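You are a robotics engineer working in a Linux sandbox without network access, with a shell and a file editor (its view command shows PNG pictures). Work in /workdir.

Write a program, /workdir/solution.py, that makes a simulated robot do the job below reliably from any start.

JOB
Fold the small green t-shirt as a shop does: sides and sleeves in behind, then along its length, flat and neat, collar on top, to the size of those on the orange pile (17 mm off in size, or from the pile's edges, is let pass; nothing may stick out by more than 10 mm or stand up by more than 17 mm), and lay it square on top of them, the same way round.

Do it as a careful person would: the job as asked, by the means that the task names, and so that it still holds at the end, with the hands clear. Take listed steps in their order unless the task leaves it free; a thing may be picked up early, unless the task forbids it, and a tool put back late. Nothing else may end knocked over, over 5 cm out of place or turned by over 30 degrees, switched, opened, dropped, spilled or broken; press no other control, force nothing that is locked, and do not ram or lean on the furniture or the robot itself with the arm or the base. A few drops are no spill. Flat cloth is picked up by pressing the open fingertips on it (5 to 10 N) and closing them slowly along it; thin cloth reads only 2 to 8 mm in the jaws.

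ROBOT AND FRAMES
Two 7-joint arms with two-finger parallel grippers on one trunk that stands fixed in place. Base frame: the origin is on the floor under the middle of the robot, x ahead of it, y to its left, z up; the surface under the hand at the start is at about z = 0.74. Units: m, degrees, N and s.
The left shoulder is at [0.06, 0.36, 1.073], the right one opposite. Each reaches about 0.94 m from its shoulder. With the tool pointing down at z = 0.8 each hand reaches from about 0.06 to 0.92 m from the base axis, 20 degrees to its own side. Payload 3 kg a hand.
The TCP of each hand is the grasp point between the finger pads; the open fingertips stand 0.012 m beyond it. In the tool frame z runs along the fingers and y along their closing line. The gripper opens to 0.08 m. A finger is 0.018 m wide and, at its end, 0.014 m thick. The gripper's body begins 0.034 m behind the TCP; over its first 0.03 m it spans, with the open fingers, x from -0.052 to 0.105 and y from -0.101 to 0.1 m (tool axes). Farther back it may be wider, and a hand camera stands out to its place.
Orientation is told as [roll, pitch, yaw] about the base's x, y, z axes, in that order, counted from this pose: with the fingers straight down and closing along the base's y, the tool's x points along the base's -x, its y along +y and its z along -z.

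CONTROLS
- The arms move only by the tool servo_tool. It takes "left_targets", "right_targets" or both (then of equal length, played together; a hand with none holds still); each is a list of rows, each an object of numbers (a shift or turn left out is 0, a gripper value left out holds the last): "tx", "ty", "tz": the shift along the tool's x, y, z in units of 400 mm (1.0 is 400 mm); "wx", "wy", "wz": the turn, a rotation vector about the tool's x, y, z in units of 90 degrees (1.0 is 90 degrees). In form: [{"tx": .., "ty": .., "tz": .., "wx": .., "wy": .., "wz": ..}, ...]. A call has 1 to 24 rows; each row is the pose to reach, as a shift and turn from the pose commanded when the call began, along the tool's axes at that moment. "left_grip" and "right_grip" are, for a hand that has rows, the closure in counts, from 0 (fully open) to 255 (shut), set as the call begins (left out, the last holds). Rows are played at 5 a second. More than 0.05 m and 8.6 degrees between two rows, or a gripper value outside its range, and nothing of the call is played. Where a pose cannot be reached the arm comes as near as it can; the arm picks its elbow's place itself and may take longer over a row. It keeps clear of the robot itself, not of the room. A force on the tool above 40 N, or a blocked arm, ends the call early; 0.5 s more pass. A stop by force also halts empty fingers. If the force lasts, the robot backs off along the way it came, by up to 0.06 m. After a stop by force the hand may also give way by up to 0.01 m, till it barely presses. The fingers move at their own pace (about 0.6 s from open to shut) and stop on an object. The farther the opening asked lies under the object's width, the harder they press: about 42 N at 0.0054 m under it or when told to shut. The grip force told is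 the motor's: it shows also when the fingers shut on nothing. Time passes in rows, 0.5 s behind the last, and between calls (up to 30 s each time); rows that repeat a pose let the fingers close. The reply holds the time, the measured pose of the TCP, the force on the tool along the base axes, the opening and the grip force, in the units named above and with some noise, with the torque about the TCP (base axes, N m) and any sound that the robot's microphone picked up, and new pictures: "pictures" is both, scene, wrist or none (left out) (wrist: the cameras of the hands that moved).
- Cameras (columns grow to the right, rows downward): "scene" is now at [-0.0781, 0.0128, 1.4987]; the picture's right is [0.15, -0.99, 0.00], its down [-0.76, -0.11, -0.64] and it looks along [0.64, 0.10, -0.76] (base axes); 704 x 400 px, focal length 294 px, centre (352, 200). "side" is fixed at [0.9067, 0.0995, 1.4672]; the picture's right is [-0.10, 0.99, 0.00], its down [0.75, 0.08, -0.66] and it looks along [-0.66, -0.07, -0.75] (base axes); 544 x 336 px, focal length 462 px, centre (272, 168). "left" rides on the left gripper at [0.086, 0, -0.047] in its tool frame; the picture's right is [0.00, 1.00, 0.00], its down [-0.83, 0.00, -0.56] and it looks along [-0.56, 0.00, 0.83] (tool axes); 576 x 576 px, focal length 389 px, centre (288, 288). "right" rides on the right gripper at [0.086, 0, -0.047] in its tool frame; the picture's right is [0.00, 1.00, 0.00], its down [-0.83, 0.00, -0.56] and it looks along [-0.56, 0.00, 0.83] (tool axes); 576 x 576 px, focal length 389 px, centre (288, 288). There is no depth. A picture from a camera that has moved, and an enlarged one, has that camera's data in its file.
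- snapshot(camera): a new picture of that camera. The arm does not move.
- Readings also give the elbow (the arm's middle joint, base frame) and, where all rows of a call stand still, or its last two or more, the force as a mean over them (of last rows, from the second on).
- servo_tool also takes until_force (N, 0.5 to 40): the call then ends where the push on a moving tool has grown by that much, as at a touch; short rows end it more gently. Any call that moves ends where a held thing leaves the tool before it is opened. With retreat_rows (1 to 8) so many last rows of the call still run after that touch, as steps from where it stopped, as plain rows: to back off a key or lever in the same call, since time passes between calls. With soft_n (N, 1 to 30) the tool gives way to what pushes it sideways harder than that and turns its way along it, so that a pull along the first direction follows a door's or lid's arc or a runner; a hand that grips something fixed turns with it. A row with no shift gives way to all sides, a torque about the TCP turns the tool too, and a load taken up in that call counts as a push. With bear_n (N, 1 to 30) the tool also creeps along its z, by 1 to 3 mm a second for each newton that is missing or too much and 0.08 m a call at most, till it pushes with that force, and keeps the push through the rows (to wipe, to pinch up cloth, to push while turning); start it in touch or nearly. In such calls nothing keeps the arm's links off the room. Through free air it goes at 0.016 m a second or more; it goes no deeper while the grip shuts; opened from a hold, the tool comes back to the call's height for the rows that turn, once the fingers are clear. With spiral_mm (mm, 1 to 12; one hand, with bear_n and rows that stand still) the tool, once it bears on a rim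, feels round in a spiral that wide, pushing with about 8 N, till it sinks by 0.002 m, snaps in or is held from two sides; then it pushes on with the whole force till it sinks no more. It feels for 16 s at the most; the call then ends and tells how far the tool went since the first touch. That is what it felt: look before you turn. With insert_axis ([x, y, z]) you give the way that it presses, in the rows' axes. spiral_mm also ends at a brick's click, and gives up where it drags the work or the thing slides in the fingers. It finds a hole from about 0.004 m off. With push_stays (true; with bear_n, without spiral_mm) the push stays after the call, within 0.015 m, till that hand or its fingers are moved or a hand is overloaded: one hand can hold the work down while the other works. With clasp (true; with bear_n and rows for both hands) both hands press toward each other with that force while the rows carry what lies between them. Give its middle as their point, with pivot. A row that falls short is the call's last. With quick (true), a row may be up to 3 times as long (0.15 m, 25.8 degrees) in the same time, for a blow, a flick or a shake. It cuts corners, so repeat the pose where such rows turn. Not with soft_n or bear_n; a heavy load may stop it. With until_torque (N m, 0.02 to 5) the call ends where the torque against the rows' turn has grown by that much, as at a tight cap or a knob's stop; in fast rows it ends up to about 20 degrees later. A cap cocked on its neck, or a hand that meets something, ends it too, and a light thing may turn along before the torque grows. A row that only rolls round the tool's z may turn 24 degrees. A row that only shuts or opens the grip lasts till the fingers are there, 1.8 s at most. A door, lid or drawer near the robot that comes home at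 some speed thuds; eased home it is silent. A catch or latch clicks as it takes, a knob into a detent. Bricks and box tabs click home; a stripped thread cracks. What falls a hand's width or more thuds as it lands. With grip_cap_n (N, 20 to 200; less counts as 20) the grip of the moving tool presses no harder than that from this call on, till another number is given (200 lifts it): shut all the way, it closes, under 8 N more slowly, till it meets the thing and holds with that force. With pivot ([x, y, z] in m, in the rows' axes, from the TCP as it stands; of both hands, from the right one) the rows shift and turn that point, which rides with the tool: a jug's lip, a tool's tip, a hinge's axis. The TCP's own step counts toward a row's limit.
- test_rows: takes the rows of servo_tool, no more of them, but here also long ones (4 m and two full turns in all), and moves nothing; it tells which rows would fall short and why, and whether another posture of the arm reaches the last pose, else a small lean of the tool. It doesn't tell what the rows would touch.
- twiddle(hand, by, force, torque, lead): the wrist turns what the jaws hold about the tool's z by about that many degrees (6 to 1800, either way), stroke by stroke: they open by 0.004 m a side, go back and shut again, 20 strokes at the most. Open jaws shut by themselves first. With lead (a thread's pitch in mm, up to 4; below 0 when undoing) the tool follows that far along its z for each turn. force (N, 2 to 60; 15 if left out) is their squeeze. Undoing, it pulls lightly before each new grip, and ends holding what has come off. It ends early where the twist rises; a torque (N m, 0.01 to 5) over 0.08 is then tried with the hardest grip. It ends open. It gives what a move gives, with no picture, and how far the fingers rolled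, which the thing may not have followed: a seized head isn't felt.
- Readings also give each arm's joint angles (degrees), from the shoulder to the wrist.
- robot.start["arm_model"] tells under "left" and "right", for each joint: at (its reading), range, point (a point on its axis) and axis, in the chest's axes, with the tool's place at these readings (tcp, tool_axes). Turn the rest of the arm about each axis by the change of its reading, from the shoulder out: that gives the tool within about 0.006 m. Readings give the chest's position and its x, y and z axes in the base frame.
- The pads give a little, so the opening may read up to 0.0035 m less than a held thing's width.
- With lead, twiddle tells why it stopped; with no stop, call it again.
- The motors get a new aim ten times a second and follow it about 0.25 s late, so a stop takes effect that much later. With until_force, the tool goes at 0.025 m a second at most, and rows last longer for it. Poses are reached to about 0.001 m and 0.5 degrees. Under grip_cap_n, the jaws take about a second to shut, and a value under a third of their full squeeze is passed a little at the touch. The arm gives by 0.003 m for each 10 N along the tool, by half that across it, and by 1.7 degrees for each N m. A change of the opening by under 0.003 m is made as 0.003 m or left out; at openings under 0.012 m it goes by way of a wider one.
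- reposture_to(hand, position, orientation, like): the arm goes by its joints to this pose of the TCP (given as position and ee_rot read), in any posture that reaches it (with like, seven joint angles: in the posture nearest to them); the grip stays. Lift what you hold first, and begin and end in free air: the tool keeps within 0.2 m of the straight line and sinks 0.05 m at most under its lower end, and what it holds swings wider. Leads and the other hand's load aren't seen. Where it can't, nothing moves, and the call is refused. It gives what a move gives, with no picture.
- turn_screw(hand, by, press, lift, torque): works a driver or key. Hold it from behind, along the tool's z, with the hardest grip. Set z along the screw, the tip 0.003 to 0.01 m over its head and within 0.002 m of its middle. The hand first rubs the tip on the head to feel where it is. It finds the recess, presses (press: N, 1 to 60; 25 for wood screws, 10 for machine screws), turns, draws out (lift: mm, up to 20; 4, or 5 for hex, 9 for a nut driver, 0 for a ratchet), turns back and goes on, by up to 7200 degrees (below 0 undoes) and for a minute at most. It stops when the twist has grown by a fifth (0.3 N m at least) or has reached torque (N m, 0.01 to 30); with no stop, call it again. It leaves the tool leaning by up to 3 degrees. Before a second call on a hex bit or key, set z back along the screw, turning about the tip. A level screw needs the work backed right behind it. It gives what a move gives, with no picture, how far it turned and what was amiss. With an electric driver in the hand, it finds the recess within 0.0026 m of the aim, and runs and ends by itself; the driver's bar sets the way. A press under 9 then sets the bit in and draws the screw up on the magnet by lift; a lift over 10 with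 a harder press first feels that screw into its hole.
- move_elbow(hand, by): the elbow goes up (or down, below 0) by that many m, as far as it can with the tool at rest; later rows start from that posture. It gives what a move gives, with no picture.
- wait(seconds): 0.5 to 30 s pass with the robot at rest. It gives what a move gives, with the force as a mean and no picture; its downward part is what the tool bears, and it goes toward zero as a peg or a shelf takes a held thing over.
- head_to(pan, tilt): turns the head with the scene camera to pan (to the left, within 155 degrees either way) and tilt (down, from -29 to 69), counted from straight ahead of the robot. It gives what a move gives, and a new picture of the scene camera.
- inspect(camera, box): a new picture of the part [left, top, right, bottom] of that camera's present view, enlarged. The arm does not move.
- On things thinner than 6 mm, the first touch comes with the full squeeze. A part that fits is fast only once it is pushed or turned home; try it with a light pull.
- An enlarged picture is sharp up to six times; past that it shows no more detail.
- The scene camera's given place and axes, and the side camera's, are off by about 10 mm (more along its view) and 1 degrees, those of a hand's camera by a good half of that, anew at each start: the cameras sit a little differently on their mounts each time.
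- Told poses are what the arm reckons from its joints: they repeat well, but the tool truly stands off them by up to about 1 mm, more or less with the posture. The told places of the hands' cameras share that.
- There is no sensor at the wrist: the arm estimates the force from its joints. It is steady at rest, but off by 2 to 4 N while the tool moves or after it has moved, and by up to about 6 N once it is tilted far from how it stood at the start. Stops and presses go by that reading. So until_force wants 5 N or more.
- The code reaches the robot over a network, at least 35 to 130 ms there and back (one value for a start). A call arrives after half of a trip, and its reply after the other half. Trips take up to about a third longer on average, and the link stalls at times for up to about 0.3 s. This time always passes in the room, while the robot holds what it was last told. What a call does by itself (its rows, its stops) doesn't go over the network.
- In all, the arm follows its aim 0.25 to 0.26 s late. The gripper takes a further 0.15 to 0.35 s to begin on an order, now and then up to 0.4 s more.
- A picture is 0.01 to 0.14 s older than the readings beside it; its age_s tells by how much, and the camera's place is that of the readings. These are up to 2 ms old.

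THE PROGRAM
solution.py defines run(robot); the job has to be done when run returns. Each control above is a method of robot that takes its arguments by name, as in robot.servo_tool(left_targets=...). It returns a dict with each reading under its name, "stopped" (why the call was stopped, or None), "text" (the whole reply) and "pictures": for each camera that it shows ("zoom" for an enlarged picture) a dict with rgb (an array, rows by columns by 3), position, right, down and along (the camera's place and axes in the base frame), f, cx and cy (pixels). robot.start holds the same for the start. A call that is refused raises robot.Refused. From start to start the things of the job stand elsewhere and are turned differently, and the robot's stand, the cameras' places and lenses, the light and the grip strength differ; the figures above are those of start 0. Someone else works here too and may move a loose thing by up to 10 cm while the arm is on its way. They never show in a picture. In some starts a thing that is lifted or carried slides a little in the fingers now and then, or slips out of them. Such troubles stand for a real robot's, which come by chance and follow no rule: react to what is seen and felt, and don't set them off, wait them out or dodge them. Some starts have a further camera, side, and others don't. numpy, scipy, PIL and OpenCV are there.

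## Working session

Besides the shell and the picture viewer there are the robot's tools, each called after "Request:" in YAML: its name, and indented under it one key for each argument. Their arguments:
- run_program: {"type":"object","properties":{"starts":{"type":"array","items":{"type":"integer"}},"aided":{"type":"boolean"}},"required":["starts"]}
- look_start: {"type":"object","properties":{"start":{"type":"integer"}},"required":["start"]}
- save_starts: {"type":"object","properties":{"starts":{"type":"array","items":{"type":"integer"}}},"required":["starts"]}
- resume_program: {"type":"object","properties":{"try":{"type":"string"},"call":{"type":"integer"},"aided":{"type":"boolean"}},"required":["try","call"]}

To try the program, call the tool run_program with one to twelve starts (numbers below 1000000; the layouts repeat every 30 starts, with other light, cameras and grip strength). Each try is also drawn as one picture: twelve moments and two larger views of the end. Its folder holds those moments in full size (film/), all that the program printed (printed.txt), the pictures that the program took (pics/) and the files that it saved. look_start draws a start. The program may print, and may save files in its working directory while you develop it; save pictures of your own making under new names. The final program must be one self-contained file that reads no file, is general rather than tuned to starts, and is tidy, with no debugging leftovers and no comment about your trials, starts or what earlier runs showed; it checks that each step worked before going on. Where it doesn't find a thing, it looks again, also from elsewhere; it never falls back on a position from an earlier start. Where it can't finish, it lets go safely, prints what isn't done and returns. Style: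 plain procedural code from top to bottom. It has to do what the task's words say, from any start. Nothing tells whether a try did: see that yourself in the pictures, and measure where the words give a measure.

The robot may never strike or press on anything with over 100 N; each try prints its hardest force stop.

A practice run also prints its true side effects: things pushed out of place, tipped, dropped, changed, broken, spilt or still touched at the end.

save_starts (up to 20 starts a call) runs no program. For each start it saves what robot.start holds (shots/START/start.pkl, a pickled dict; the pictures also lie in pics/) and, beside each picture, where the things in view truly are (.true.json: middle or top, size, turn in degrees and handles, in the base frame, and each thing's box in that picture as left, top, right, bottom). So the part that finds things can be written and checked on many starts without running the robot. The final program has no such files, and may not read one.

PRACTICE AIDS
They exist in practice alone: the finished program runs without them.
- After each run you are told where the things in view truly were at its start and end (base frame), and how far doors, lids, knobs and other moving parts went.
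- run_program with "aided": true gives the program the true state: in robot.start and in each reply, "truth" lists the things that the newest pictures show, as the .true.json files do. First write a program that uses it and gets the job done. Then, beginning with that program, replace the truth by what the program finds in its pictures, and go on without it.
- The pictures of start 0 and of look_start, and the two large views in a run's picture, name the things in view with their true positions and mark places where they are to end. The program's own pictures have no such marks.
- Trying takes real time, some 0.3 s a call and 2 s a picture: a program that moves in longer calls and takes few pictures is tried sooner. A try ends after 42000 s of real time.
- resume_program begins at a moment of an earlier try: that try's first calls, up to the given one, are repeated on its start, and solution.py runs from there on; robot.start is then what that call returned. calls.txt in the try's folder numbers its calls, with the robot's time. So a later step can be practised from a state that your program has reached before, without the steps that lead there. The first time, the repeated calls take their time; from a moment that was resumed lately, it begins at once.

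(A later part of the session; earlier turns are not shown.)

Request:
run_program:
  starts: [2,6,14,16,21,26]
  aided: true

```text
start 2: the program ran to its end; ended at 90 s after 50 calls; force stops 0; side effects: none; picture: runs/016_start2/film.png
truly, at the start (base frame, m): small green t-shirt middle [0.533, -0.029, 0.766], its own corners (two of the hem, then the upper outer ends) [[0.549, -0.041, 0.741], [0.532, 0.024, 0.741], [0.521, 0.065, 0.745], [0.576, -0.118, 0.741]], the middle of its top edge [0.565, 0.081, 0.741], 24% lying open; folded orange t-shirt middle [0.602, -0.403, 0.771], turned -122.0 degrees; folded orange t-shirt middle [0.61, -0.4, 0.75], turned -125.0 degrees
truly, at the end (base frame, m): small green t-shirt middle [0.533, -0.029, 0.766], its own corners (two of the hem, then the upper outer ends) [[0.549, -0.041, 0.741], [0.532, 0.024, 0.741], [0.521, 0.065, 0.745], [0.576, -0.118, 0.741]], the middle of its top edge [0.565, 0.081, 0.741], 24% lying open; folded orange t-shirt middle [0.59, -0.404, 0.771], turned -97.0 degrees; folded orange t-shirt middle [0.6, -0.408, 0.75], turned -99.0 degrees

start 6: the program ran to its end; ended at 103 s after 56 calls; force stops 0; side effects: none; picture: runs/016_start6/film.png
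truly, at the start (base frame, m): small green t-shirt middle [0.697, -0.148, 0.766], its own corners (two of the hem, then the upper outer ends) [[0.713, -0.158, 0.741], [0.691, -0.095, 0.741], [0.676, -0.056, 0.745], [0.748, -0.233, 0.741]], the middle of its top edge [0.718, -0.035, 0.741], 24% lying open; folded orange t-shirt middle [0.702, -0.459, 0.771], turned -100.0 degrees; folded orange t-shirt middle [0.712, -0.461, 0.75], turned -103.0 degrees
truly, at the end (base frame, m): small green t-shirt middle [0.791, -0.291, 0.762], its own corners (two of the hem, then the upper outer ends) [[0.803, -0.304, 0.741], [0.806, -0.236, 0.741], [0.81, -0.196, 0.747], [0.803, -0.368, 0.743]], the middle of its top edge [0.863, -0.207, 0.742], 23% lying open; folded orange t-shirt middle [0.707, -0.455, 0.771], turned -107.0 degrees; folded orange t-shirt middle [0.717, -0.456, 0.75], turned -107.0 degrees

start 14: the program ran to its end; ended at 47 s after 30 calls; force stops 0; side effects: tee pile was pushed out of place; picture: runs/016_start14/film.png
truly, at the start (base frame, m): small green t-shirt middle [0.703, 0.077, 0.766], its own corners (two of the hem, then the upper outer ends) [[0.717, 0.064, 0.741], [0.709, 0.13, 0.741], [0.703, 0.172, 0.745], [0.734, -0.016, 0.741]], the middle of its top edge [0.749, 0.183, 0.741], 24% lying open; folded orange t-shirt middle [0.8, -0.365, 0.771], turned -104.0 degrees; folded orange t-shirt middle [0.81, -0.365, 0.75], turned -107.0 degrees
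truly, at the end (base frame, m): small green t-shirt middle [0.703, 0.077, 0.766], its own corners (two of the hem, then the upper outer ends) [[0.717, 0.064, 0.741], [0.709, 0.13, 0.741], [0.703, 0.172, 0.745], [0.734, -0.016, 0.741]], the middle of its top edge [0.749, 0.183, 0.741], 24% lying open; folded orange t-shirt middle [0.792, -0.153, 0.771], turned -77.0 degrees; folded orange t-shirt middle [0.803, -0.14, 0.75], turned -77.0 degrees

start 16: the program ran to its end; ended at 48 s after 31 calls; force stops 0; side effects: tee pile was pushed out of place; picture: runs/016_start16/film.png
truly, at the start (base frame, m): small green t-shirt middle [0.501, -0.029, 0.766], its own corners (two of the hem, then the upper outer ends) [[0.52, -0.033, 0.741], [0.478, 0.019, 0.741], [0.451, 0.052, 0.745], [0.577, -0.092, 0.741]], the middle of its top edge [0.484, 0.085, 0.741], 24% lying open; folded orange t-shirt middle [0.49, -0.471, 0.771], turned -108.0 degrees; folded orange t-shirt middle [0.499, -0.47, 0.75], turned -111.0 degrees
truly, at the end (base frame, m): small green t-shirt middle [0.501, -0.029, 0.766], its own corners (two of the hem, then the upper outer ends) [[0.52, -0.033, 0.741], [0.478, 0.019, 0.741], [0.451, 0.052, 0.745], [0.577, -0.092, 0.741]], the middle of its top edge [0.484, 0.085, 0.741], 24% lying open; folded orange t-shirt middle [0.507, -0.348, 0.771], turned -87.0 degrees; folded orange t-shirt middle [0.519, -0.341, 0.75], turned -88.0 degrees

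start 21: the program ran to its end; ended at 61 s after 37 calls; force stops 1, the hardest at 40 N; side effects: tee pile was pushed out of place; picture: runs/016_start21/film.png
truly, at the start (base frame, m): small green t-shirt middle [0.545, -0.045, 0.766], its own corners (two of the hem, then the upper outer ends) [[0.56, -0.056, 0.741], [0.543, 0.008, 0.741], [0.531, 0.049, 0.745], [0.589, -0.134, 0.741]], the middle of its top edge [0.575, 0.066, 0.741], 24% lying open; folded orange t-shirt middle [0.653, -0.415, 0.771], turned -89.0 degrees; folded orange t-shirt middle [0.663, -0.411, 0.75], turned -91.0 degrees
truly, at the end (base frame, m): small green t-shirt middle [0.545, -0.045, 0.765], its own corners (two of the hem, then the upper outer ends) [[0.56, -0.056, 0.741], [0.543, 0.008, 0.741], [0.531, 0.049, 0.745], [0.589, -0.134, 0.741]], the middle of its top edge [0.575, 0.066, 0.741], 24% lying open; folded orange t-shirt middle [0.664, -0.35, 0.75], turned -84.0 degrees; folded orange t-shirt middle [0.653, -0.359, 0.771], turned -83.0 degrees

start 26: the program ran to its end; ended at 68 s after 44 calls; force stops 0; side effects: tee pile was pushed out of place; picture: runs/016_start26/film.png
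truly, at the start (base frame, m): small green t-shirt middle [0.702, -0.003, 0.766], its own corners (two of the hem, then the upper outer ends) [[0.721, -0.007, 0.741], [0.679, 0.046, 0.741], [0.653, 0.078, 0.745], [0.778, -0.066, 0.741]], the middle of its top edge [0.686, 0.111, 0.741], 24% lying open; folded orange t-shirt middle [0.713, -0.23, 0.771], turned -110.0 degrees; folded orange t-shirt middle [0.723, -0.227, 0.75], turned -113.0 degrees
truly, at the end (base frame, m): small green t-shirt middle [0.679, 0.067, 0.766], its own corners (two of the hem, then the upper outer ends) [[0.697, 0.058, 0.741], [0.657, 0.114, 0.741], [0.632, 0.148, 0.745], [0.754, 0.012, 0.741]], the middle of its top edge [0.668, 0.177, 0.742], 23% lying open; folded orange t-shirt middle [0.756, -0.117, 0.771], turned -97.0 degrees; folded orange t-shirt middle [0.766, -0.12, 0.75], turned -100.0 degrees
```

```bash
cd /workdir; for k in 2 6 14 16 21 26; do echo == $k; grep -E '^#|STOP|TXT|Error|line ' runs/016_start$k/log.txt | cut -c1-260; done
```

```text
== 2
# 14 survey 7 [-0.0014,-0.0015,0.0012,0.0148,0.0061,-0.0055,0.2686,0.0036] [-0.4348,-0.082,-0.1577,0.7835,-0.3678,-0.0861,0.7407,0.2719,-0.095,-0.7212,0.5517,0.2724,-0.1284,-0.4966]
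# 16 pile [0.5966,-0.401] -31.9 [0.2183,0.1808] 0.0023 True
# 20 pile [0.5966,-0.4007] -32.05 [0.2191,0.1787] 0.0025 True
# 20 push -90 [0.5442,-0.4609] -20.05 0.1498
# 22 pile [0.6009,-0.4007] -32.21 [0.22,0.1852] 0.0023 True
# 28 pile [0.5594,-0.4738] -19.79 [0.2187,0.1757] 0.0116 True
# 28 push 90 [0.58,-0.3064] 5.705 0
# 30 pile [0.5616,-0.473] -20.24 [0.2194,0.1816] 0.0027 True
# 36 pile [0.5784,-0.3076] 9.22 [0.2191,0.1791] 0.002 True
# 38 pile [0.5799,-0.3065] 9.003 [0.2139,0.1755] 0.0021 True
# 40 pile [0.5782,-0.3073] 8.935 [0.2188,0.1794] 0.002 True
# 40 push -90 [0.6056,-0.398] -5.315 0.0307
# 42 pile [0.5829,-0.3063] 9.825 [0.2209,0.1836] 0.0028 True
# 48 pile [0.5837,-0.4036] -7 [0.2188,0.1788] 0.0018 True
# END
== 6
# 14 survey 7 [-0.0037,-0.0027,0.006,0.0086,0.0016,0.0122,0.4168,0.0094] [-0.5634,-0.4383,0.3034,0.8281,-0.3364,-0.0766,0.38,0.3073,0.0682,-0.4995,0.4933,0.2356,-0.0551,-0.6345]
# 16 pile [0.6925,-0.4564] -10.15 [0.2142,0.1805] 0.0017 True
# 18 pile [0.6941,-0.4581] -9.967 [0.2165,0.1775] 0.0024 True
# 24 pile [0.6936,-0.4574] -10.22 [0.2162,0.1781] 0.0021 True
# 24 push 90 [0.6718,-0.2463] 22.03 0
# 26 pile [0.6992,-0.4615] -10.15 [0.2159,0.1796] 0.0016 True
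# 33 pile [0.6787,-0.2406] 24.74 [0.2169,0.1786] 0.0016 True
# 35 pile [0.6841,-0.2408] 24.73 [0.2154,0.1768] 0.0022 True
# 37 pile [0.6791,-0.2407] 24.86 [0.2172,0.1784] 0.0017 True
# 37 push -90 [0.7091,-0.4653] -9.642 0.0169
# 39 pile [0.6831,-0.2363] 24.65 [0.2171,0.1805] 0.0019 True
# 46 pile [0.6973,-0.4742] -19.15 [0.2157,0.1806] 0.0017 True
# 46 push 90 [0.6982,-0.4542] -16.15 0.0106
# 48 pile [0.7022,-0.4779] -19.22 [0.2157,0.1815] 0.0016 True
# 54 pile [0.6992,-0.4535] -15.04 [0.2166,0.1798] 0.002 True
# END
== 14
# 14 survey 7 [0.0047,0.0025,-0.009,-0.0033,-0.0084,-0.0009,0.5197,-0.0068] [-2.026,-0.8105,0.809,1.446,0.1025,0.0847,0.884,-0.2174,-0.1809,-0.9725,1.235,0.6522,-0.5007,-0.6963]
# 16 pile [0.7899,-0.3576] -14.08 [0.2126,0.1745] 0.0016 False
# 18 pile [0.7958,-0.3567] -14.38 [0.2131,0.1752] 0.0024 True
# 22 pile [0.7961,-0.3568] -14.64 [0.2133,0.1753] 0.0025 True
# 22 push 90 [0.7437,-0.166] 15.36 0.0313
# 24 pile [0.7922,-0.3659] -15.05 [0.2105,0.1759] 0.0018 True
# 30 pile [0.7866,-0.1451] 13.18 [0.2128,0.1765] 0.0021 True
# EXC Traceback (most recent call last):
  File "solution.py", line 1015, in run
  File "solution.py", line 1023, in experiment
  File "solution.py", line 913, in fetch_pile
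  File "solution.py", line 902, in slide_pile
# END
== 16
# 14 survey 7 [-0.0004,0.0015,-0.0002,0.01,-0.0027,-0.0002,0.2693,0.0033] [-0.0238,-0.2824,0.0448,0.2955,-0.5185,0.1872,0.7093,0.0047,-0.3024,-0.2567,0.3716,0.2093,-0.0279,-0.3907]
# 16 pile [0.4914,-0.4708] 162.2 [0.2173,0.1825] 0.004 False
# 18 pile [0.4882,-0.4721] -17.98 [0.2156,0.1756] 0.0019 True
# 22 pile [0.4886,-0.4722] -17.78 [0.2152,0.1754] 0.002 True
# 22 push 90 [0.5068,-0.3491] 0.9683 0
# 24 pile [0.4904,-0.4708] -17.65 [0.2137,0.1779] 0.0017 True
# 30 pile [0.5049,-0.3506] 4.561 [0.2158,0.1767] 0.0018 True
    TXT left hand out of reach, approached as far as the arm can: row 12 (row 12: the arm would meet the other arm; short by 0.038 m and 6.0 degrees)
# EXC Traceback (most recent call last):
  File "solution.py", line 1015, in run
  File "solution.py", line 1024, in experiment
  File "solution.py", line 844, in find_pile
  File "solution.py", line 389, in search
  File "solution.py", line 273, in look_down
  File "solution.py", line 230, in travel
  File "solution.py", line 211, in move
# END
== 21
# 14 survey 7 [0.0035,-0.0003,-0.0079,0.0067,0.0042,0.0031,0.3184,-0.0035] [-0.5548,0.1448,-0.13,0.3934,0.1052,-0.0526,0.2648,0.3313,0.0589,-1.09,0.3365,0.309,-0.2081,-0.04]
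# 16 pile [0.6486,-0.4079] 0.9827 [0.2156,0.1794] 0.002 True
# 20 pile [0.6503,-0.4107] 1.259 [0.2165,0.1779] 0.0024 True
# 20 push 90 [0.6313,-0.2875] 16.26 0
# 22 pile [0.6481,-0.4168] 1.13 [0.2143,0.1791] 0.0017 True
# 28 pile [0.6313,-0.2833] 18.7 [0.2153,0.1772] 0.002 True
# 30 pile [0.6307,-0.2863] 18.63 [0.215,0.1782] 0.0019 True
# 32 pile [0.6321,-0.2844] 19.26 [0.2158,0.177] 0.0022 True
# 32 push -90 [0.6534,-0.407] 0.5101 0.0053
# 34 pile [0.6342,-0.2835] 19.55 [0.2153,0.1802] 0.0021 True
[37] t=61.2 w=81 slide_pile<return_pile<experiment<run l:[0.4,0.4699,1.05][-0.,0.,-60] F[2,-0.,-1] w0.0799 r:[0.6336,-0.2529,0.762][-1,30,98] F[-1,1,1] w0.0799 STOP stopped in row 12 (right hand): the force on the tool passed its limit at 40 N (the readings ar
    TXT stops so far: 1, the hardest at 40 N
    TXT stopped in row 12 (right hand): the force on the tool passed its limit at 40 N (the readings are from after the stop); the commanded pose is now the measured one
# EXC Traceback (most recent call last):
  File "solution.py", line 1015, in run
  File "solution.py", line 1025, in experiment
  File "solution.py", line 919, in return_pile
  File "solution.py", line 894, in slide_pile
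  File "solution.py", line 208, in move
# END
== 26
# 14 survey 7 [-0.,0.0033,-0.0013,0.0079,-0.0024,0.0031,0.4188,-0.0009] [-0.0261,-0.0874,0.1625,0.1064,-0.4663,-0.0398,0.3883,0.1596,0.0455,-0.2601,-0.0039,0.3424,0.0487,-0.3773]
# 16 pile [0.7092,-0.225] -19.59 [0.2177,0.1829] 0.0015 True
# 18 pile [0.7092,-0.2261] -19.18 [0.2205,0.1814] 0.0024 True
# 24 pile [0.7096,-0.2258] -19.18 [0.2202,0.1813] 0.0024 True
# 24 push 90 [0.6983,-0.1019] -0.4302 0
# 26 pile [0.7101,-0.2269] -19.62 [0.2201,0.1842] 0.0019 True
# 32 pile [0.6956,-0.0989] 1.574 [0.219,0.182] 0.0016 True
# 34 pile [0.6977,-0.1023] 1.241 [0.2159,0.1791] 0.0015 True
# 36 pile [0.6966,-0.099] 2.177 [0.2198,0.1811] 0.002 True
# 36 push 0 [0.7585,-0.1187] -7.573 0.1274
# 38 pile [0.6824,-0.1004] 1.875 [0.1876,0.1823] -0.0023 False
# 44 pile [0.7512,-0.1116] -7.398 [0.2192,0.181] 0.0019 True
# EXC Traceback (most recent call last):
  File "solution.py", line 1015, in run
  File "solution.py", line 1025, in experiment
  File "solution.py", line 919, in return_pile
  File "solution.py", line 902, in slide_pile
# END
```

```bash
cd /workdir && ls && wc -l src/*.py dev/tail.py && cat build.sh && cat src/p1_*.py src/p2_*.py
```

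```text
build.sh
dev
pics
runs
shots
solution.py
src
start0
tools
view
   87 src/p1_head.py
  145 src/p2_move.py
  171 src/p3_see.py
   66 src/p4_fit.py
  100 src/p5_grip.py
  128 src/p6_spread.py
  119 src/p7_fold.py
  123 src/p8_pile.py
   34 src/p9_main.py
   44 dev/tail.py
 1017 total
#!/bin/bash
cd /workdir; cat src/p[1-9]_*.py dev/tail.py "$@" > solution.py; python -m pyflakes solution.py 2>/dev/null | head; python -c "import ast;ast.parse(open('solution.py').read())"; date
"""Fold the green t-shirt as a shop does and lay it on the orange pile.

The shirt is spread out face down, its sides and sleeves are folded in and its hem is folded up.
Both hands then take the packet by its fold and lay it, front up, on the pile. A pile that the left
hand cannot reach is slid nearer for that and slid back afterwards.

A pose is [x, y, z, yaw, lean x, lean y]; the lean tells where the fingers point, in degrees from
straight down. Places on the shirt are (u, v): u across it, v from the collar towards the hem.
"""
import cv2
import numpy as np
from scipy.ndimage import gaussian_filter1d, map_coordinates
from scipy.optimize import least_squares
from scipy.spatial import cKDTree
from scipy.spatial.transform import Rotation

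HANDS = ("left", "right")
SIDE = {"left": 1, "right": -1}
OTHER = {"left": "right", "right": "left"}
SHOULDER = {hand: np.array([0.06, 0.36 * SIDE[hand], 1.073]) for hand in HANDS}
PARK = {hand: np.array([0.40, 0.47 * SIDE[hand], 1.05, -60 * SIDE[hand], 0, 0]) for hand in HANDS}
FINGERS_DOWN = np.diag([-1.0, 1.0, -1.0])
WRIST_NEAR, WRIST_FAR = 0.275, 0.685        # how far from its shoulder a wrist can be
CAMERA = np.array([0.086, 0.0, -0.047])     # a hand camera's place in the tool frame
CAMERA_LEAN = 34.0
BODY_CORNERS = np.array([[x, s * y, -0.034] for s in (1, -1)
                         for x, y in ((-0.052, 0.02), (-0.032, 0.1), (0.032, 0.1), (0.105, 0.02))])
HAND_BALLS = np.array([[0, y, -0.066, 0.035] for y in (-0.07, -0.035, 0, 0.035, 0.07)]
                      + [[0.086, 0, -0.05, 0.025], [-0.035, 0, -0.05, 0.02],
                         [0, 0, -0.13, 0.048], [0, 0, -0.2, 0.05], [0, 0, -0.27, 0.05]])

TABLE = 0.74
TOUCH = TABLE + 0.012                       # the TCP's height with the fingertips on the table
PILE_HEIGHT = 0.042
MAP_ORIGIN, MAP_SHAPE, CELL = np.array([0.1, -0.75]), (1100, 1500), 0.001

# One half of the flat shirt's outline, from the middle of the collar to the middle of the hem.
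HALF_OUTLINE = np.array([[0, 0.013], [0.027, 0.009], [0.049, 0], [0.060, 0.012], [0.132, 0.043],
                         [0.245, 0.106], [0.196, 0.189], [0.159, 0.179], [0.160, 0.427], [0, 0.427]])
HALF_WIDTH, LENGTH = HALF_OUTLINE[-2]

TAPER = 0.016                               # the hem end is folded this much narrower, to hide it under the front
FOLD_ALLOWANCE = (0.022, 0.020)             # cloth taken up by a side fold and its pinch, at the sleeve and at the hem
LENGTH_ALLOWANCE = 0.005
RELEASE_INSET = 0.03

world = {}


class Setback(Exception):
    """A step did not work; the hands let go and the job is taken up from what is seen."""


class Missed(Setback):
    """A pinch caught too little, and the cloth still lies as it did."""


# ---------------------------------------------------------------- plane geometry

def unit(vector):
    return np.asarray(vector, float) / max(np.linalg.norm(vector), 1e-9)


def heading(vector):
    return np.degrees(np.arctan2(vector[1], vector[0]))


def toward(degrees):
    return np.array([np.cos(np.radians(degrees)), np.sin(np.radians(degrees))])


def left_of(vector):
    return np.array([-vector[1], vector[0]])


def wrap(degrees, middle=0.0):
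    return (degrees - middle + 180) % 360 - 180 + middle


def as_complex(points):
    return points[..., 0] + 1j * points[..., 1]


def as_points(numbers):
    return np.stack([np.real(numbers), np.imag(numbers)], axis=-1)


# ---------------------------------------------------------------- moving the hands

def make_pose(place, z, yaw, lean=(0, 0)):
    return np.array([place[0], place[1], z, yaw, lean[0], lean[1]], float)


def lean_rotation(lean):
    return Rotation.from_rotvec([lean[1], -lean[0], 0], degrees=True).as_matrix()


def tool_axes(pose):
    cos, sin = toward(pose[3])
    return lean_rotation(pose[4:]) @ np.array([[cos, -sin, 0], [sin, cos, 0], [0, 0, 1]]) @ FINGERS_DOWN


def pose_of(hand):
    reading = world["reading"]
    turn = Rotation.from_euler("xyz", reading[hand + "_ee_rot"], degrees=True).as_matrix()
    fingers = -turn[:, 2]
    lean = unit(fingers[:2]) * np.degrees(np.arccos(np.clip(-fingers[2], -1, 1)))
    yaw = heading((lean_rotation(lean).T @ turn)[:, 0])
    return np.array([*reading[hand + "_position"], wrap(yaw, -70 * SIDE[hand]), *lean])


def shifted(pose, shift=(0, 0), up=0.0):
    return pose + [shift[0], shift[1], up, 0, 0, 0]


def wrist_of(hand, pose):
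    fingers = tool_axes(pose)[:, 2]
    flange = pose[:3] - 0.207 * fingers
    home = SHOULDER[hand] - flange
    return flange + 0.088 * unit(home - (home @ fingers) * fingers)


def reaches(hand, pose):
    return WRIST_NEAR < np.linalg.norm(wrist_of(hand, pose) - SHOULDER[hand]) < WRIST_FAR


def leaned(hand, pose):
    """The pose with the least added lean that brings it into reach."""
    outward = pose[:2] - SHOULDER[hand][:2]
    way = unit(outward) * (1 if np.linalg.norm(outward) > 0.5 else -1)
    for degrees in range(0, 76, 2):
        tried = pose + [0, 0, 0, 0, *(way * degrees)]
        if reaches(hand, tried):
            break
    return tried


def headroom(pose):
    """How far the gripper's body and camera stay above the table and the pile."""
    corners = pose[:3] + BODY_CORNERS @ tool_axes(pose).T
    floor = TABLE
    if world["pile"]:
        floor = floor + PILE_HEIGHT * (np.abs(in_pile_axes(world["pile"], corners[:, :2])) < world["pile"]["size"] / 2).all(axis=1)
    return (corners[:, 2] - floor).min()


def arm_balls(hand, pose):
    """Balls (x, y, z, radius) that stand for the hand and the forearm."""
    wrist = wrist_of(hand, pose)
    line = wrist - SHOULDER[hand]
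    span = np.linalg.norm(line)
    along = (0.327 ** 2 - 0.393 ** 2 + span ** 2) / (2 * span)
    upward = unit([0, 0, 1] - line * line[2] / span ** 2)
    elbow = SHOULDER[hand] + line * along / span + upward * np.sqrt(max(0.327 ** 2 - along ** 2, 0))
    forearm = np.c_[np.linspace(wrist, elbow, 6), np.full(6, 0.05)]
    return np.vstack([np.c_[pose[:3] + HAND_BALLS[:, :3] @ tool_axes(pose).T, HAND_BALLS[:, 3]], forearm])


def gap_between(poses):
    left, right = (arm_balls(hand, poses[hand] if hand in poses else pose_of(hand)) for hand in HANDS)
    apart = np.linalg.norm(left[:, None, :3] - right[None, :, :3], axis=2)
    return (apart - left[:, None, 3] - right[None, :, 3]).min()


def steps_along(paths, step, turn):
    """Cuts the hands' paths into steps that are played together."""
    paths = {hand: np.vstack([pose_of(hand), path]) for hand, path in paths.items()}
    steps = []
    for leg in range(len(next(iter(paths.values()))) - 1):
        changes = [path[leg + 1] - path[leg] for path in paths.values()]
        count = int(max(max(np.linalg.norm(c[:3]) / step, np.linalg.norm(c[3:]) / turn) for c in changes)) + 1
        for part in np.arange(1, count + 1) / count:
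            steps.append({hand: path[leg] + part * (path[leg + 1] - path[leg]) for hand, path in paths.items()})
    return steps


def move(paths, step=0.04, turn=8.0, hold=0, opening=None, **options):
    """Plays a pose or a list of poses for each hand named, and checks that the hands got there."""
    steps = steps_along(paths, step, turn)
    steps += steps[-1:] * hold
    least_gap = min(0.0, gap_between({}) - 0.005)
    least_room = min(0.002, *(headroom(pose_of(hand)) - 0.002 for hand in paths))
    for poses in steps:
        if gap_between(poses) < least_gap:
            raise Setback("the hands would meet")
        if min(headroom(pose) for pose in poses.values()) < least_room:
            raise Setback("a hand would strike the table or the pile")
    feeling = "until_force" in options or "bear_n" in options
    if opening is not None:
        options.update({hand + "_grip": int(round(255 * (1 - opening / 0.08))) for hand in paths})
    start = {hand: pose_of(hand) for hand in paths}
    for first in range(0, len(steps), 24):
        batch = steps[first:first + 24]
        for hand in paths:
            axes = tool_axes(start[hand])
            options[hand + "_targets"] = [
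                dict(zip(("tx", "ty", "tz", "wx", "wy", "wz"), np.r_[
                    axes.T @ (poses[hand][:3] - start[hand][:3]) / 0.4,
                    Rotation.from_matrix(axes.T @ tool_axes(poses[hand])).as_rotvec(degrees=True) / 90].tolist()))
                for poses in batch]
        try:
            reply = world["reading"] = world["robot"].servo_tool(**options)
        except world["robot"].Refused as refusal:
            raise Setback(f"a move was refused: {refusal}")
        if reply["stopped"] and "until_force" in options:
            break
        if reply["stopped"]:
            raise Setback(f"a move was stopped: {reply['stopped']}")
        start = batch[-1]
        if not feeling and any(np.linalg.norm(pose_of(h)[:3] - start[h][:3]) > 0.02 for h in paths):
            raise Setback("a hand fell short of its place")
    return reply


def stay(hands, **options):
    return move({hand: pose_of(hand) for hand in hands}, **options)


def travel(goals, opening=0.08):
    """Takes empty hands to their goals through free air; a hand with no goal is parked."""
    goals = {hand: goals.get(hand, PARK[hand]) for hand in HANDS}
    for spread in (0.0, 0.08, 0.16, 0.24):
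        paths = {}
        for hand, goal in goals.items():
            ends = [shifted(pose, (0, spread * SIDE[hand]), max(0.0, 0.88 - pose[2])) for pose in (pose_of(hand), goal)]
            paths[hand] = [leaned(hand, pose) for pose in np.linspace(*ends, 3)] + [goal]
        least_gap = min(0.03, gap_between({}) - 0.005, gap_between(goals) - 0.005)
        if all(gap_between(poses) > least_gap for poses in steps_along(paths, 0.05, 10)):
            break
    move(paths, step=0.08, turn=18, opening=opening, quick=True)
```

```bash
cd /workdir && cat src/p3_*.py src/p4_*.py src/p5_*.py
```

```text
# ---------------------------------------------------------------- seeing

def camera_frame(picture, mount):
    """The camera's place and axes, corrected for how it sits on its mount."""
    axes = np.array([picture["right"], picture["down"], picture["along"]]).T
    return picture["position"] + axes @ mount[:3], axes @ Rotation.from_rotvec(mount[3:]).as_matrix()


def to_pixels(picture, places, z):
    origin, axes = camera_frame(picture, picture["mount"])
    seen = (places - origin[:2]) @ axes[:2] + (z - origin[2]) * axes[2]
    return seen[..., :2] / np.maximum(seen[..., 2:], 1e-3) * picture["f"] + [picture["cx"] - 0.5, picture["cy"] - 0.5]


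def to_places(picture, pixels, z, mount):
    origin, axes = camera_frame(picture, mount)
    rays = np.c_[(pixels - [picture["cx"] - 0.5, picture["cy"] - 0.5]) / picture["f"], np.ones(len(pixels))] @ axes.T
    return origin[:2] + rays[:, :2] * (z - origin[2]) / rays[:, 2:]


def in_clear_view(pixels):
    """Which pixels lie in a hand camera's picture and not behind its open fingers."""
    across, down = np.abs(pixels[..., 0] - 288), pixels[..., 1]
    return (across < 284) & (down > 3) & (down < 572) & ((down < 375) | (across < 135))


def photograph(hand):
    return dict(world["robot"].snapshot(camera=hand)["pictures"][hand], mount=world["mount"][hand])


def viewpoint(hand, place, height):
    """The pose that holds a hand's camera over a place, looking straight down."""
    pose = make_pose(place, TABLE + height, -180 * SIDE[hand], (CAMERA_LEAN, 0))
    pose[:3] -= tool_axes(pose) @ CAMERA + [0.07 * height, 0, 0]
    while not reaches(hand, pose) and np.linalg.norm(pose[:2] - SHOULDER[hand][:2]) > 0.5:
        pose[:2] -= 0.01 * unit(pose[:2] - SHOULDER[hand][:2])
    return leaned(hand, pose)


def look_down(hand, place, height=0.52):
    travel({hand: viewpoint(hand, place, height)})
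    return photograph(hand)


def colour_map(picture, z):
    """Masks of the table as seen from above, for things at height z: seen, green, yellow and orange."""
    places = MAP_ORIGIN + np.moveaxis(np.indices(MAP_SHAPE), 0, -1) * CELL
    pixels = to_pixels(picture, places, z).astype(np.float32)
    image = cv2.remap(cv2.GaussianBlur(picture["rgb"], (0, 0), 0.7), pixels, None, cv2.INTER_LINEAR).astype(np.float32)
    depth = places[..., 0] - table_edge(places[..., 1])
    seen = in_clear_view(pixels) & (depth > -0.03) & (depth < 0.68)
    table = image[seen & (depth > 0.02) & (np.abs(places[..., 1]) < 0.5)][::17]
    brightness = table.min(axis=1)
    white = np.median(table[brightness >= np.percentile(brightness, 70)], axis=0)
    red, green, blue = np.moveaxis(image / white + 0.03, -1, 0)
    return {"seen": seen,
            "green": seen & (green > 1.07 * red) & (green > 1.2 * blue),
            "yellow": seen & (green > 2.0 * blue) & (green > 0.74 * red) & (red > 0.93 * green) & (red > 0.45),
            "orange": seen & (red > 1.35 * green) & (red > 2.0 * blue) & (red > 0.55) & (depth > 0.01) & (places[..., 1] < 0.3)}


def even_points(outline, spacing=0.003):
    """A closed outline as evenly spaced points that run anticlockwise, with their outward normals."""
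    if cv2.contourArea(outline.astype(np.float32), oriented=True) < 0:
        outline = outline[::-1]
    ring = as_complex(np.vstack([outline, outline[:1]]))
    run = np.r_[0, np.cumsum(np.abs(np.diff(ring)))]
    points = np.interp(np.arange(0, run[-1], spacing), run, ring)
    chords = np.roll(points, -2) - np.roll(points, 2)
    return as_points(points), as_points(-1j * chords / np.maximum(np.abs(chords), 1e-9))


def biggest_patch(mask, seen):
    """The outline, area and middle of a mask's biggest patch, or None."""
    mask = cv2.morphologyEx(mask.astype(np.uint8), cv2.MORPH_OPEN, np.ones((3, 3), np.uint8))
    mask = cv2.morphologyEx(mask, cv2.MORPH_CLOSE, np.ones((5, 5), np.uint8))
    contour = max(cv2.findContours(mask, cv2.RETR_EXTERNAL, cv2.CHAIN_APPROX_NONE)[0], key=cv2.contourArea, default=None)
    if contour is None or cv2.contourArea(contour) * CELL ** 2 < 0.004:
        return None
    filled = cv2.drawContours(np.zeros_like(mask), [contour], 0, 1, -1)
    outline = MAP_ORIGIN + gaussian_filter1d(contour[:, 0, ::-1].astype(float), 2, axis=0, mode="wrap") * CELL
    points, normals = even_points(outline)
    return {"points": points, "normals": normals, "mask": filled > 0, "area": filled.sum() * CELL ** 2,
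            "middle": MAP_ORIGIN + np.argwhere(filled).mean(axis=0) * CELL,
            "whole": not (cv2.dilate(filled, np.ones((7, 7), np.uint8)) > seen).any()}


def shirt_in(picture, z):
    colours = colour_map(picture, z)
    shirt = biggest_patch(colours["green"] | colours["yellow"], colours["seen"])
    if shirt:
        shirt["front_up"] = (colours["yellow"] & shirt["mask"]).sum() * CELL ** 2 > 0.0002
    return shirt


def table_edge(y):
    return world["edge"][0] + world["edge"][1] * y


def edge_profiles(picture, offsets):
    """The steepness of the brightness on lines across the table's near edge, and the pixels on those lines."""
    ys = np.arange(-0.42, 0.42, 0.01)[:, None]
    pixels = to_pixels(picture, np.stack(np.broadcast_arrays(table_edge(ys) + offsets, ys), axis=-1), TABLE)
    grey = map_coordinates(picture["rgb"].min(axis=2).astype(float), [pixels[..., 1], pixels[..., 0]], order=1, mode="nearest")
    return gaussian_filter1d(grey, 4, axis=1, order=1) * in_clear_view(pixels), pixels


def edge_ends(picture):
    """Two pixels far apart on the table's near edge, or None if it does not show well."""
    steepness, pixels = edge_profiles(picture, np.arange(-0.04, 0.04, 0.0005))
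    clear = steepness.max(axis=1) > max(1.5, 0.45 * steepness.max())
    found = pixels[np.arange(len(pixels)), steepness.argmax(axis=1)][clear]
    if len(found) < 12:
        return None
    line = cv2.fitLine(found.astype(np.float32), cv2.DIST_L1, 0, 0.01, 0.01).ravel()
    found = found[np.abs((found - line[2:]) @ left_of(line[:2])) < 1.2]
    if len(found) < 12:
        return None
    line = cv2.fitLine(found.astype(np.float32), cv2.DIST_L2, 0, 0.01, 0.01).ravel()
    return line[2:] + np.outer((found[[0, -1]] - line[2:]) @ line[:2], line[:2])


def survey_table():
    """Finds the table's near edge, and from several views of it how the left camera sits on its mount."""
    def view_from(x, z, yaw, lean):
        y = 0.36 - np.sqrt(max(0.46 ** 2 - (x - 0.06) ** 2, 0.15 ** 2))
        travel({"left": leaned("left", make_pose((x, y), z, yaw, -lean * toward(yaw)))})
        return photograph("left")

    offsets = np.arange(0.17, 0.7, 0.001)
    for x in (0.55, 0.45, 0.65):
        world["edge"] = (0.0, 0.0)
        picture = view_from(x, 1.15, 0, 30)
        world["edge"] = (offsets[np.clip(edge_profiles(picture, offsets)[0], -4, 4).sum(axis=0).argmax()], 0.0)
        if edge_ends(picture) is not None:
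            break
    else:
        raise Setback("the table's edge is not to be seen")
    pictures = [picture] + [view_from(world["edge"][0] + ahead, z, yaw, lean) for ahead, z, yaw, lean in (
        (0.08, 0.95, 0, 34), (0.10, 1.1, -50, 20), (0.22, 1.1, -90, 20), (0.05, 1.1, -130, 20),
        (0.08, 0.93, -180, 10), (0.28, 1.1, -180, 15))]
    views = [(picture, ends) for picture in pictures if (ends := edge_ends(picture)) is not None]

    def misfits(guess):
        places = np.vstack([to_places(picture, ends, TABLE, guess[:6]) for picture, ends in views])
        return np.r_[(places[:, 0] - guess[6] - guess[7] * places[:, 1]) / 0.0006, guess[:3] / 0.006, guess[3:6] / 0.012]

    best = least_squares(misfits, np.r_[np.zeros(6), world["edge"]], loss="soft_l1", f_scale=2.0, x_scale=0.01).x
    world["mount"]["left"], world["edge"] = best[:6], best[6:]
    trace("survey", len(views), best, misfits(best)[:-6])


def search(what, recognise, hands, guess, height):
    """Looks for a thing from above, where it is expected and then elsewhere, until it is seen whole and from close to plumb."""
    for hand, place in [(hands[0], guess)] + [(hand, (x, 0.3 * SIDE[hand])) for x in (0.55, 0.8) for hand in hands]:
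        for _ in range(3):
            found = recognise(look_down(hand, place, height))
            if not found:
                break
            if found["whole"] and np.linalg.norm(found["middle"] - place) < 0.1:
                return found
            place = found["middle"]
        if found:
            return found
    raise Setback(f"the {what} is not to be seen")


def find_shirt(guess, z=TABLE + 0.005, height=0.52):
    return search("green shirt", lambda picture: shirt_in(picture, z), HANDS, guess, height)


# ---------------------------------------------------------------- reading the shirt's outline

def shirt_model():
    return even_points(np.vstack([HALF_OUTLINE, HALF_OUTLINE[-2:0:-1] * [-1, 1]]))


def matches(shirt, model, normals, turn, shift, within):
    """For model points placed by a turn and a shift: the nearest outline points and which of them fit."""
    distance, nearest = cKDTree(shirt["points"]).query(as_points(turn * model + shift))
    aligned = np.real(as_complex(shirt["normals"])[nearest] * np.conj(turn * normals)) > 0.8
    return nearest, aligned * np.exp(-0.5 * (distance / within) ** 4)


def fit_outline(shirt, weight):
    """Lays the flat shirt's outline on the seen one so that the weighted parts fit best.

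    Gives the collar's place, the u and v axes, how well each model point fits and the weighted mean of that.
    """
    model, normals = (as_complex(part) for part in shirt_model())
    seen = as_complex(shirt["points"])
    used = np.flatnonzero(weight)
    at_model, at_seen = (grid.ravel() for grid in np.meshgrid(used[::4], np.arange(0, len(seen), 2)))
    around = np.array([[-20], [-10], [0], [10], [20]])
    ours, theirs = model[(at_model + around) % len(model)], seen[(at_seen + around) % len(seen)]
    turn = ((theirs - theirs.mean(0)) * np.conj(ours - ours.mean(0))).sum(0)
    turn /= np.maximum(np.abs(turn), 1e-12)
    shift = theirs.mean(0) - turn * ours.mean(0)
    alike = np.argsort(np.abs(turn * ours + shift - theirs).max(0))[:4000]
    turn, shift, few = turn[alike, None], shift[alike, None], used[::4]
    scores = matches(shirt, model[few], normals[few], turn, shift, 0.012)[1] @ weight[few]
    fits = []
    for best in np.argsort(-scores)[:25]:
        t, s = turn[best, 0], shift[best, 0]
        for within in (0.015, 0.012, 0.01, 0.01, 0.008, 0.008):
            nearest, fit = matches(shirt, model, normals, t, s, within)
            share = fit * weight / max(fit @ weight, 1e-9)
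            t = np.exp(1j * np.angle(share @ ((seen[nearest] - share @ seen[nearest]) * np.conj(model - share @ model))))
            s = share @ seen[nearest] - t * (share @ model)
        fit = matches(shirt, model, normals, t, s, 0.009)[1]
        fits.append({"collar": as_points(s), "u": as_points(t), "v": as_points(1j * t), "fit": fit,
                     "score": fit @ weight / weight.sum()})
    return max(fits, key=lambda found: found["score"])


def read_outline(shirt):
    """Fits the whole shirt, its hem end and its collar end to the seen outline."""
    u, v = np.abs(shirt_model()[0]).T
    body = 1.0 * ((u < 0.135) | (v > 0.2))
    hem = (v > LENGTH - 0.08) * np.where(u > 0.11, 1.0, 0.5)
    top = (v < 0.2) * np.where(u < 0.075, 2.5, np.where(u < 0.135, 1.0, 0.3))
    return fit_outline(shirt, body), fit_outline(shirt, hem), fit_outline(shirt, top)


def on_shirt(frame, u, v):
    return frame["collar"] + u * frame["u"] + v * frame["v"]


def edge_from(patch, place, way, lane=0.008, reach=0.05):
    """How far it is from a place to the outline, going one way along a narrow lane."""
    ahead, aside = (patch["points"] - place) @ way, (patch["points"] - place) @ left_of(way)
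    met = (np.abs(aside) < lane) & (np.abs(ahead) < reach) & (patch["normals"] @ way > 0)
    if not met.any():
        raise Setback("an edge of the shirt is not where it was expected")
    return np.median(ahead[met])


# ---------------------------------------------------------------- taking hold of cloth and putting it down

def pinch_pose(hand, place, way, yaw_wanted, scoop=0.0):
    """The pose that pinches at a place, closing as nearly along a way as the arm's reach allows, and what that costs."""
    best, least = None, np.inf
    for twist in sorted(range(-90, 91, 15), key=abs):
        for yaw in heading(way) + twist + np.array([-450, -270, -90, 90, 270]):
            for lean in sorted(range(-32, 33, 4), key=abs):
                cost = abs(twist) + abs(lean) + 0.1 * abs(yaw - yaw_wanted)
                if cost < least and -195 < yaw * SIDE[hand] < 45:
                    pose = make_pose(place, TOUCH + 0.004, yaw, lean * toward(yaw) - scoop * toward(heading(way) + twist))
                    if reaches(hand, pose) and reaches(hand, shifted(pose, up=0.06)) and headroom(pose) > 0.005:
                        best, least = pose, cost
    return best, least


def pinch(poses, opening, least_width, floor=TABLE):
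    """Presses the open fingertips on the cloth and shuts them; each hand has to get least_width of it."""
    if any(pose is None for pose in poses.values()):
        raise Setback("the cloth lies out of reach")
    at_height = lambda z: {hand: make_pose(pose, floor + z, pose[3], pose[4:]) for hand, pose in poses.items()}
    holding = [hand for hand in HANDS if hand not in poses and holds(hand)]
    if holding:
        move(at_height(0.14), step=0.08, turn=18, opening=opening, quick=True)
        move(at_height(0.07))
    else:
        travel(at_height(0.07), opening)
    move(at_height(0.02), step=0.01, until_force=10)
    stay(poses, hold=2, bear_n=7)
    stay(poses, opening=0, bear_n=7)
    widths = [world["reading"][hand + "_grip_width"] for hand in poses]
    trace("pinch", widths)
    if min(widths) < least_width:
        stay(poses, opening=opening)
        move({hand: shifted(pose_of(hand), up=0.07) for hand in poses})
        raise Missed("the fingers caught too little cloth")


def holds(hand):
    return 0.001 < world["reading"][hand + "_grip_width"] < 0.014 and world["reading"][hand + "_grasp_force"] > 5


def carry(paths, step=0.045, **options):
    move({hand: [leaned(hand, pose) for pose in path] for hand, path in paths.items()}, step=step, **options)
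    if not all(holds(hand) for hand in paths):
        raise Setback("the cloth slipped out of the fingers")


def let_go(hands, wipe, opening=0.02):
    """Opens the fingers a little and wipes them off the cloth, which leaves the pinched spot flat."""
    stay(hands, opening=opening)
    move({hand: [leaned(hand, shifted(pose_of(hand), wipe, up)) for up in (0, 0.08)] for hand in hands}, step=0.03)


def pinch_pair(spots, opening, least_width, scoop=0.0, floor=TABLE):
    """Pinches two spots, each a place and a closing way, with the hands side by side."""
    spots = sorted(spots, key=lambda spot: -spot[0][1])
    line = heading(spots[0][0] - spots[1][0]) - 90
    pinch({hand: pinch_pose(hand, *spot, line - 90 * SIDE[hand], scoop)[0] for hand, spot in zip(HANDS, spots)},
          opening, least_width, floor)
    return pair_grasp()


def pair_grasp():
    """How the two hands hold the cloth: their middle, span, the way they face and their yaws counted from that."""
    left, right = pose_of("left"), pose_of("right")
    facing = heading(left - right) - 90
    return {"middle": (left + right)[:2] / 2, "span": np.linalg.norm((left - right)[:2]), "facing": facing,
            "left": left[3] - facing, "right": right[3] - facing}


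def carry_pair(grasp, waypoints, **options):
    """Carries with both hands through waypoints, each the hands' middle, their height and the way they face."""
    carry({hand: [make_pose(middle + SIDE[hand] * grasp["span"] / 2 * toward(facing + 90), z, facing + grasp[hand])
                  for middle, z, facing in waypoints] for hand in HANDS}, **options)


def laying_path(end, way, length, drag, floor, facing, last=0.019):
    """Waypoints that bring hanging cloth down along a way so that it lies straight, with the hands at end."""
    return [(end - back * way, floor + up, facing) for back, up in (
        (length + drag, length + 0.04), (length + drag - 0.01, length - 0.02), (0.095, last + 0.04), (0.035, last + 0.006), (0, last))]


def put_down_and_clear():
    """Lowers whatever is still held onto the table, lets it go and raises the hands."""
    holding = [hand for hand in HANDS if holds(hand)]
    try:
        if holding and max(pose_of(hand)[2] for hand in holding) > TABLE + 0.06:
            shift = work_middle() - np.mean([pose_of(hand)[:2] for hand in holding], axis=0)
            move({hand: [leaned(hand, make_pose(pose_of(hand)[:2] + shift, z, pose_of(hand)[3]))
                         for z in (max(pose_of(hand)[2], TABLE + 0.15), TABLE + 0.07)] for hand in holding})
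    except Setback as setback:
        print(f"While putting the shirt down: {setback}.")
    for clearing in (lambda: stay(HANDS, opening=0.04), lambda: travel({})):
        try:
            clearing()
        except Setback as setback:
            print(f"While clearing the hands: {setback}.")
```

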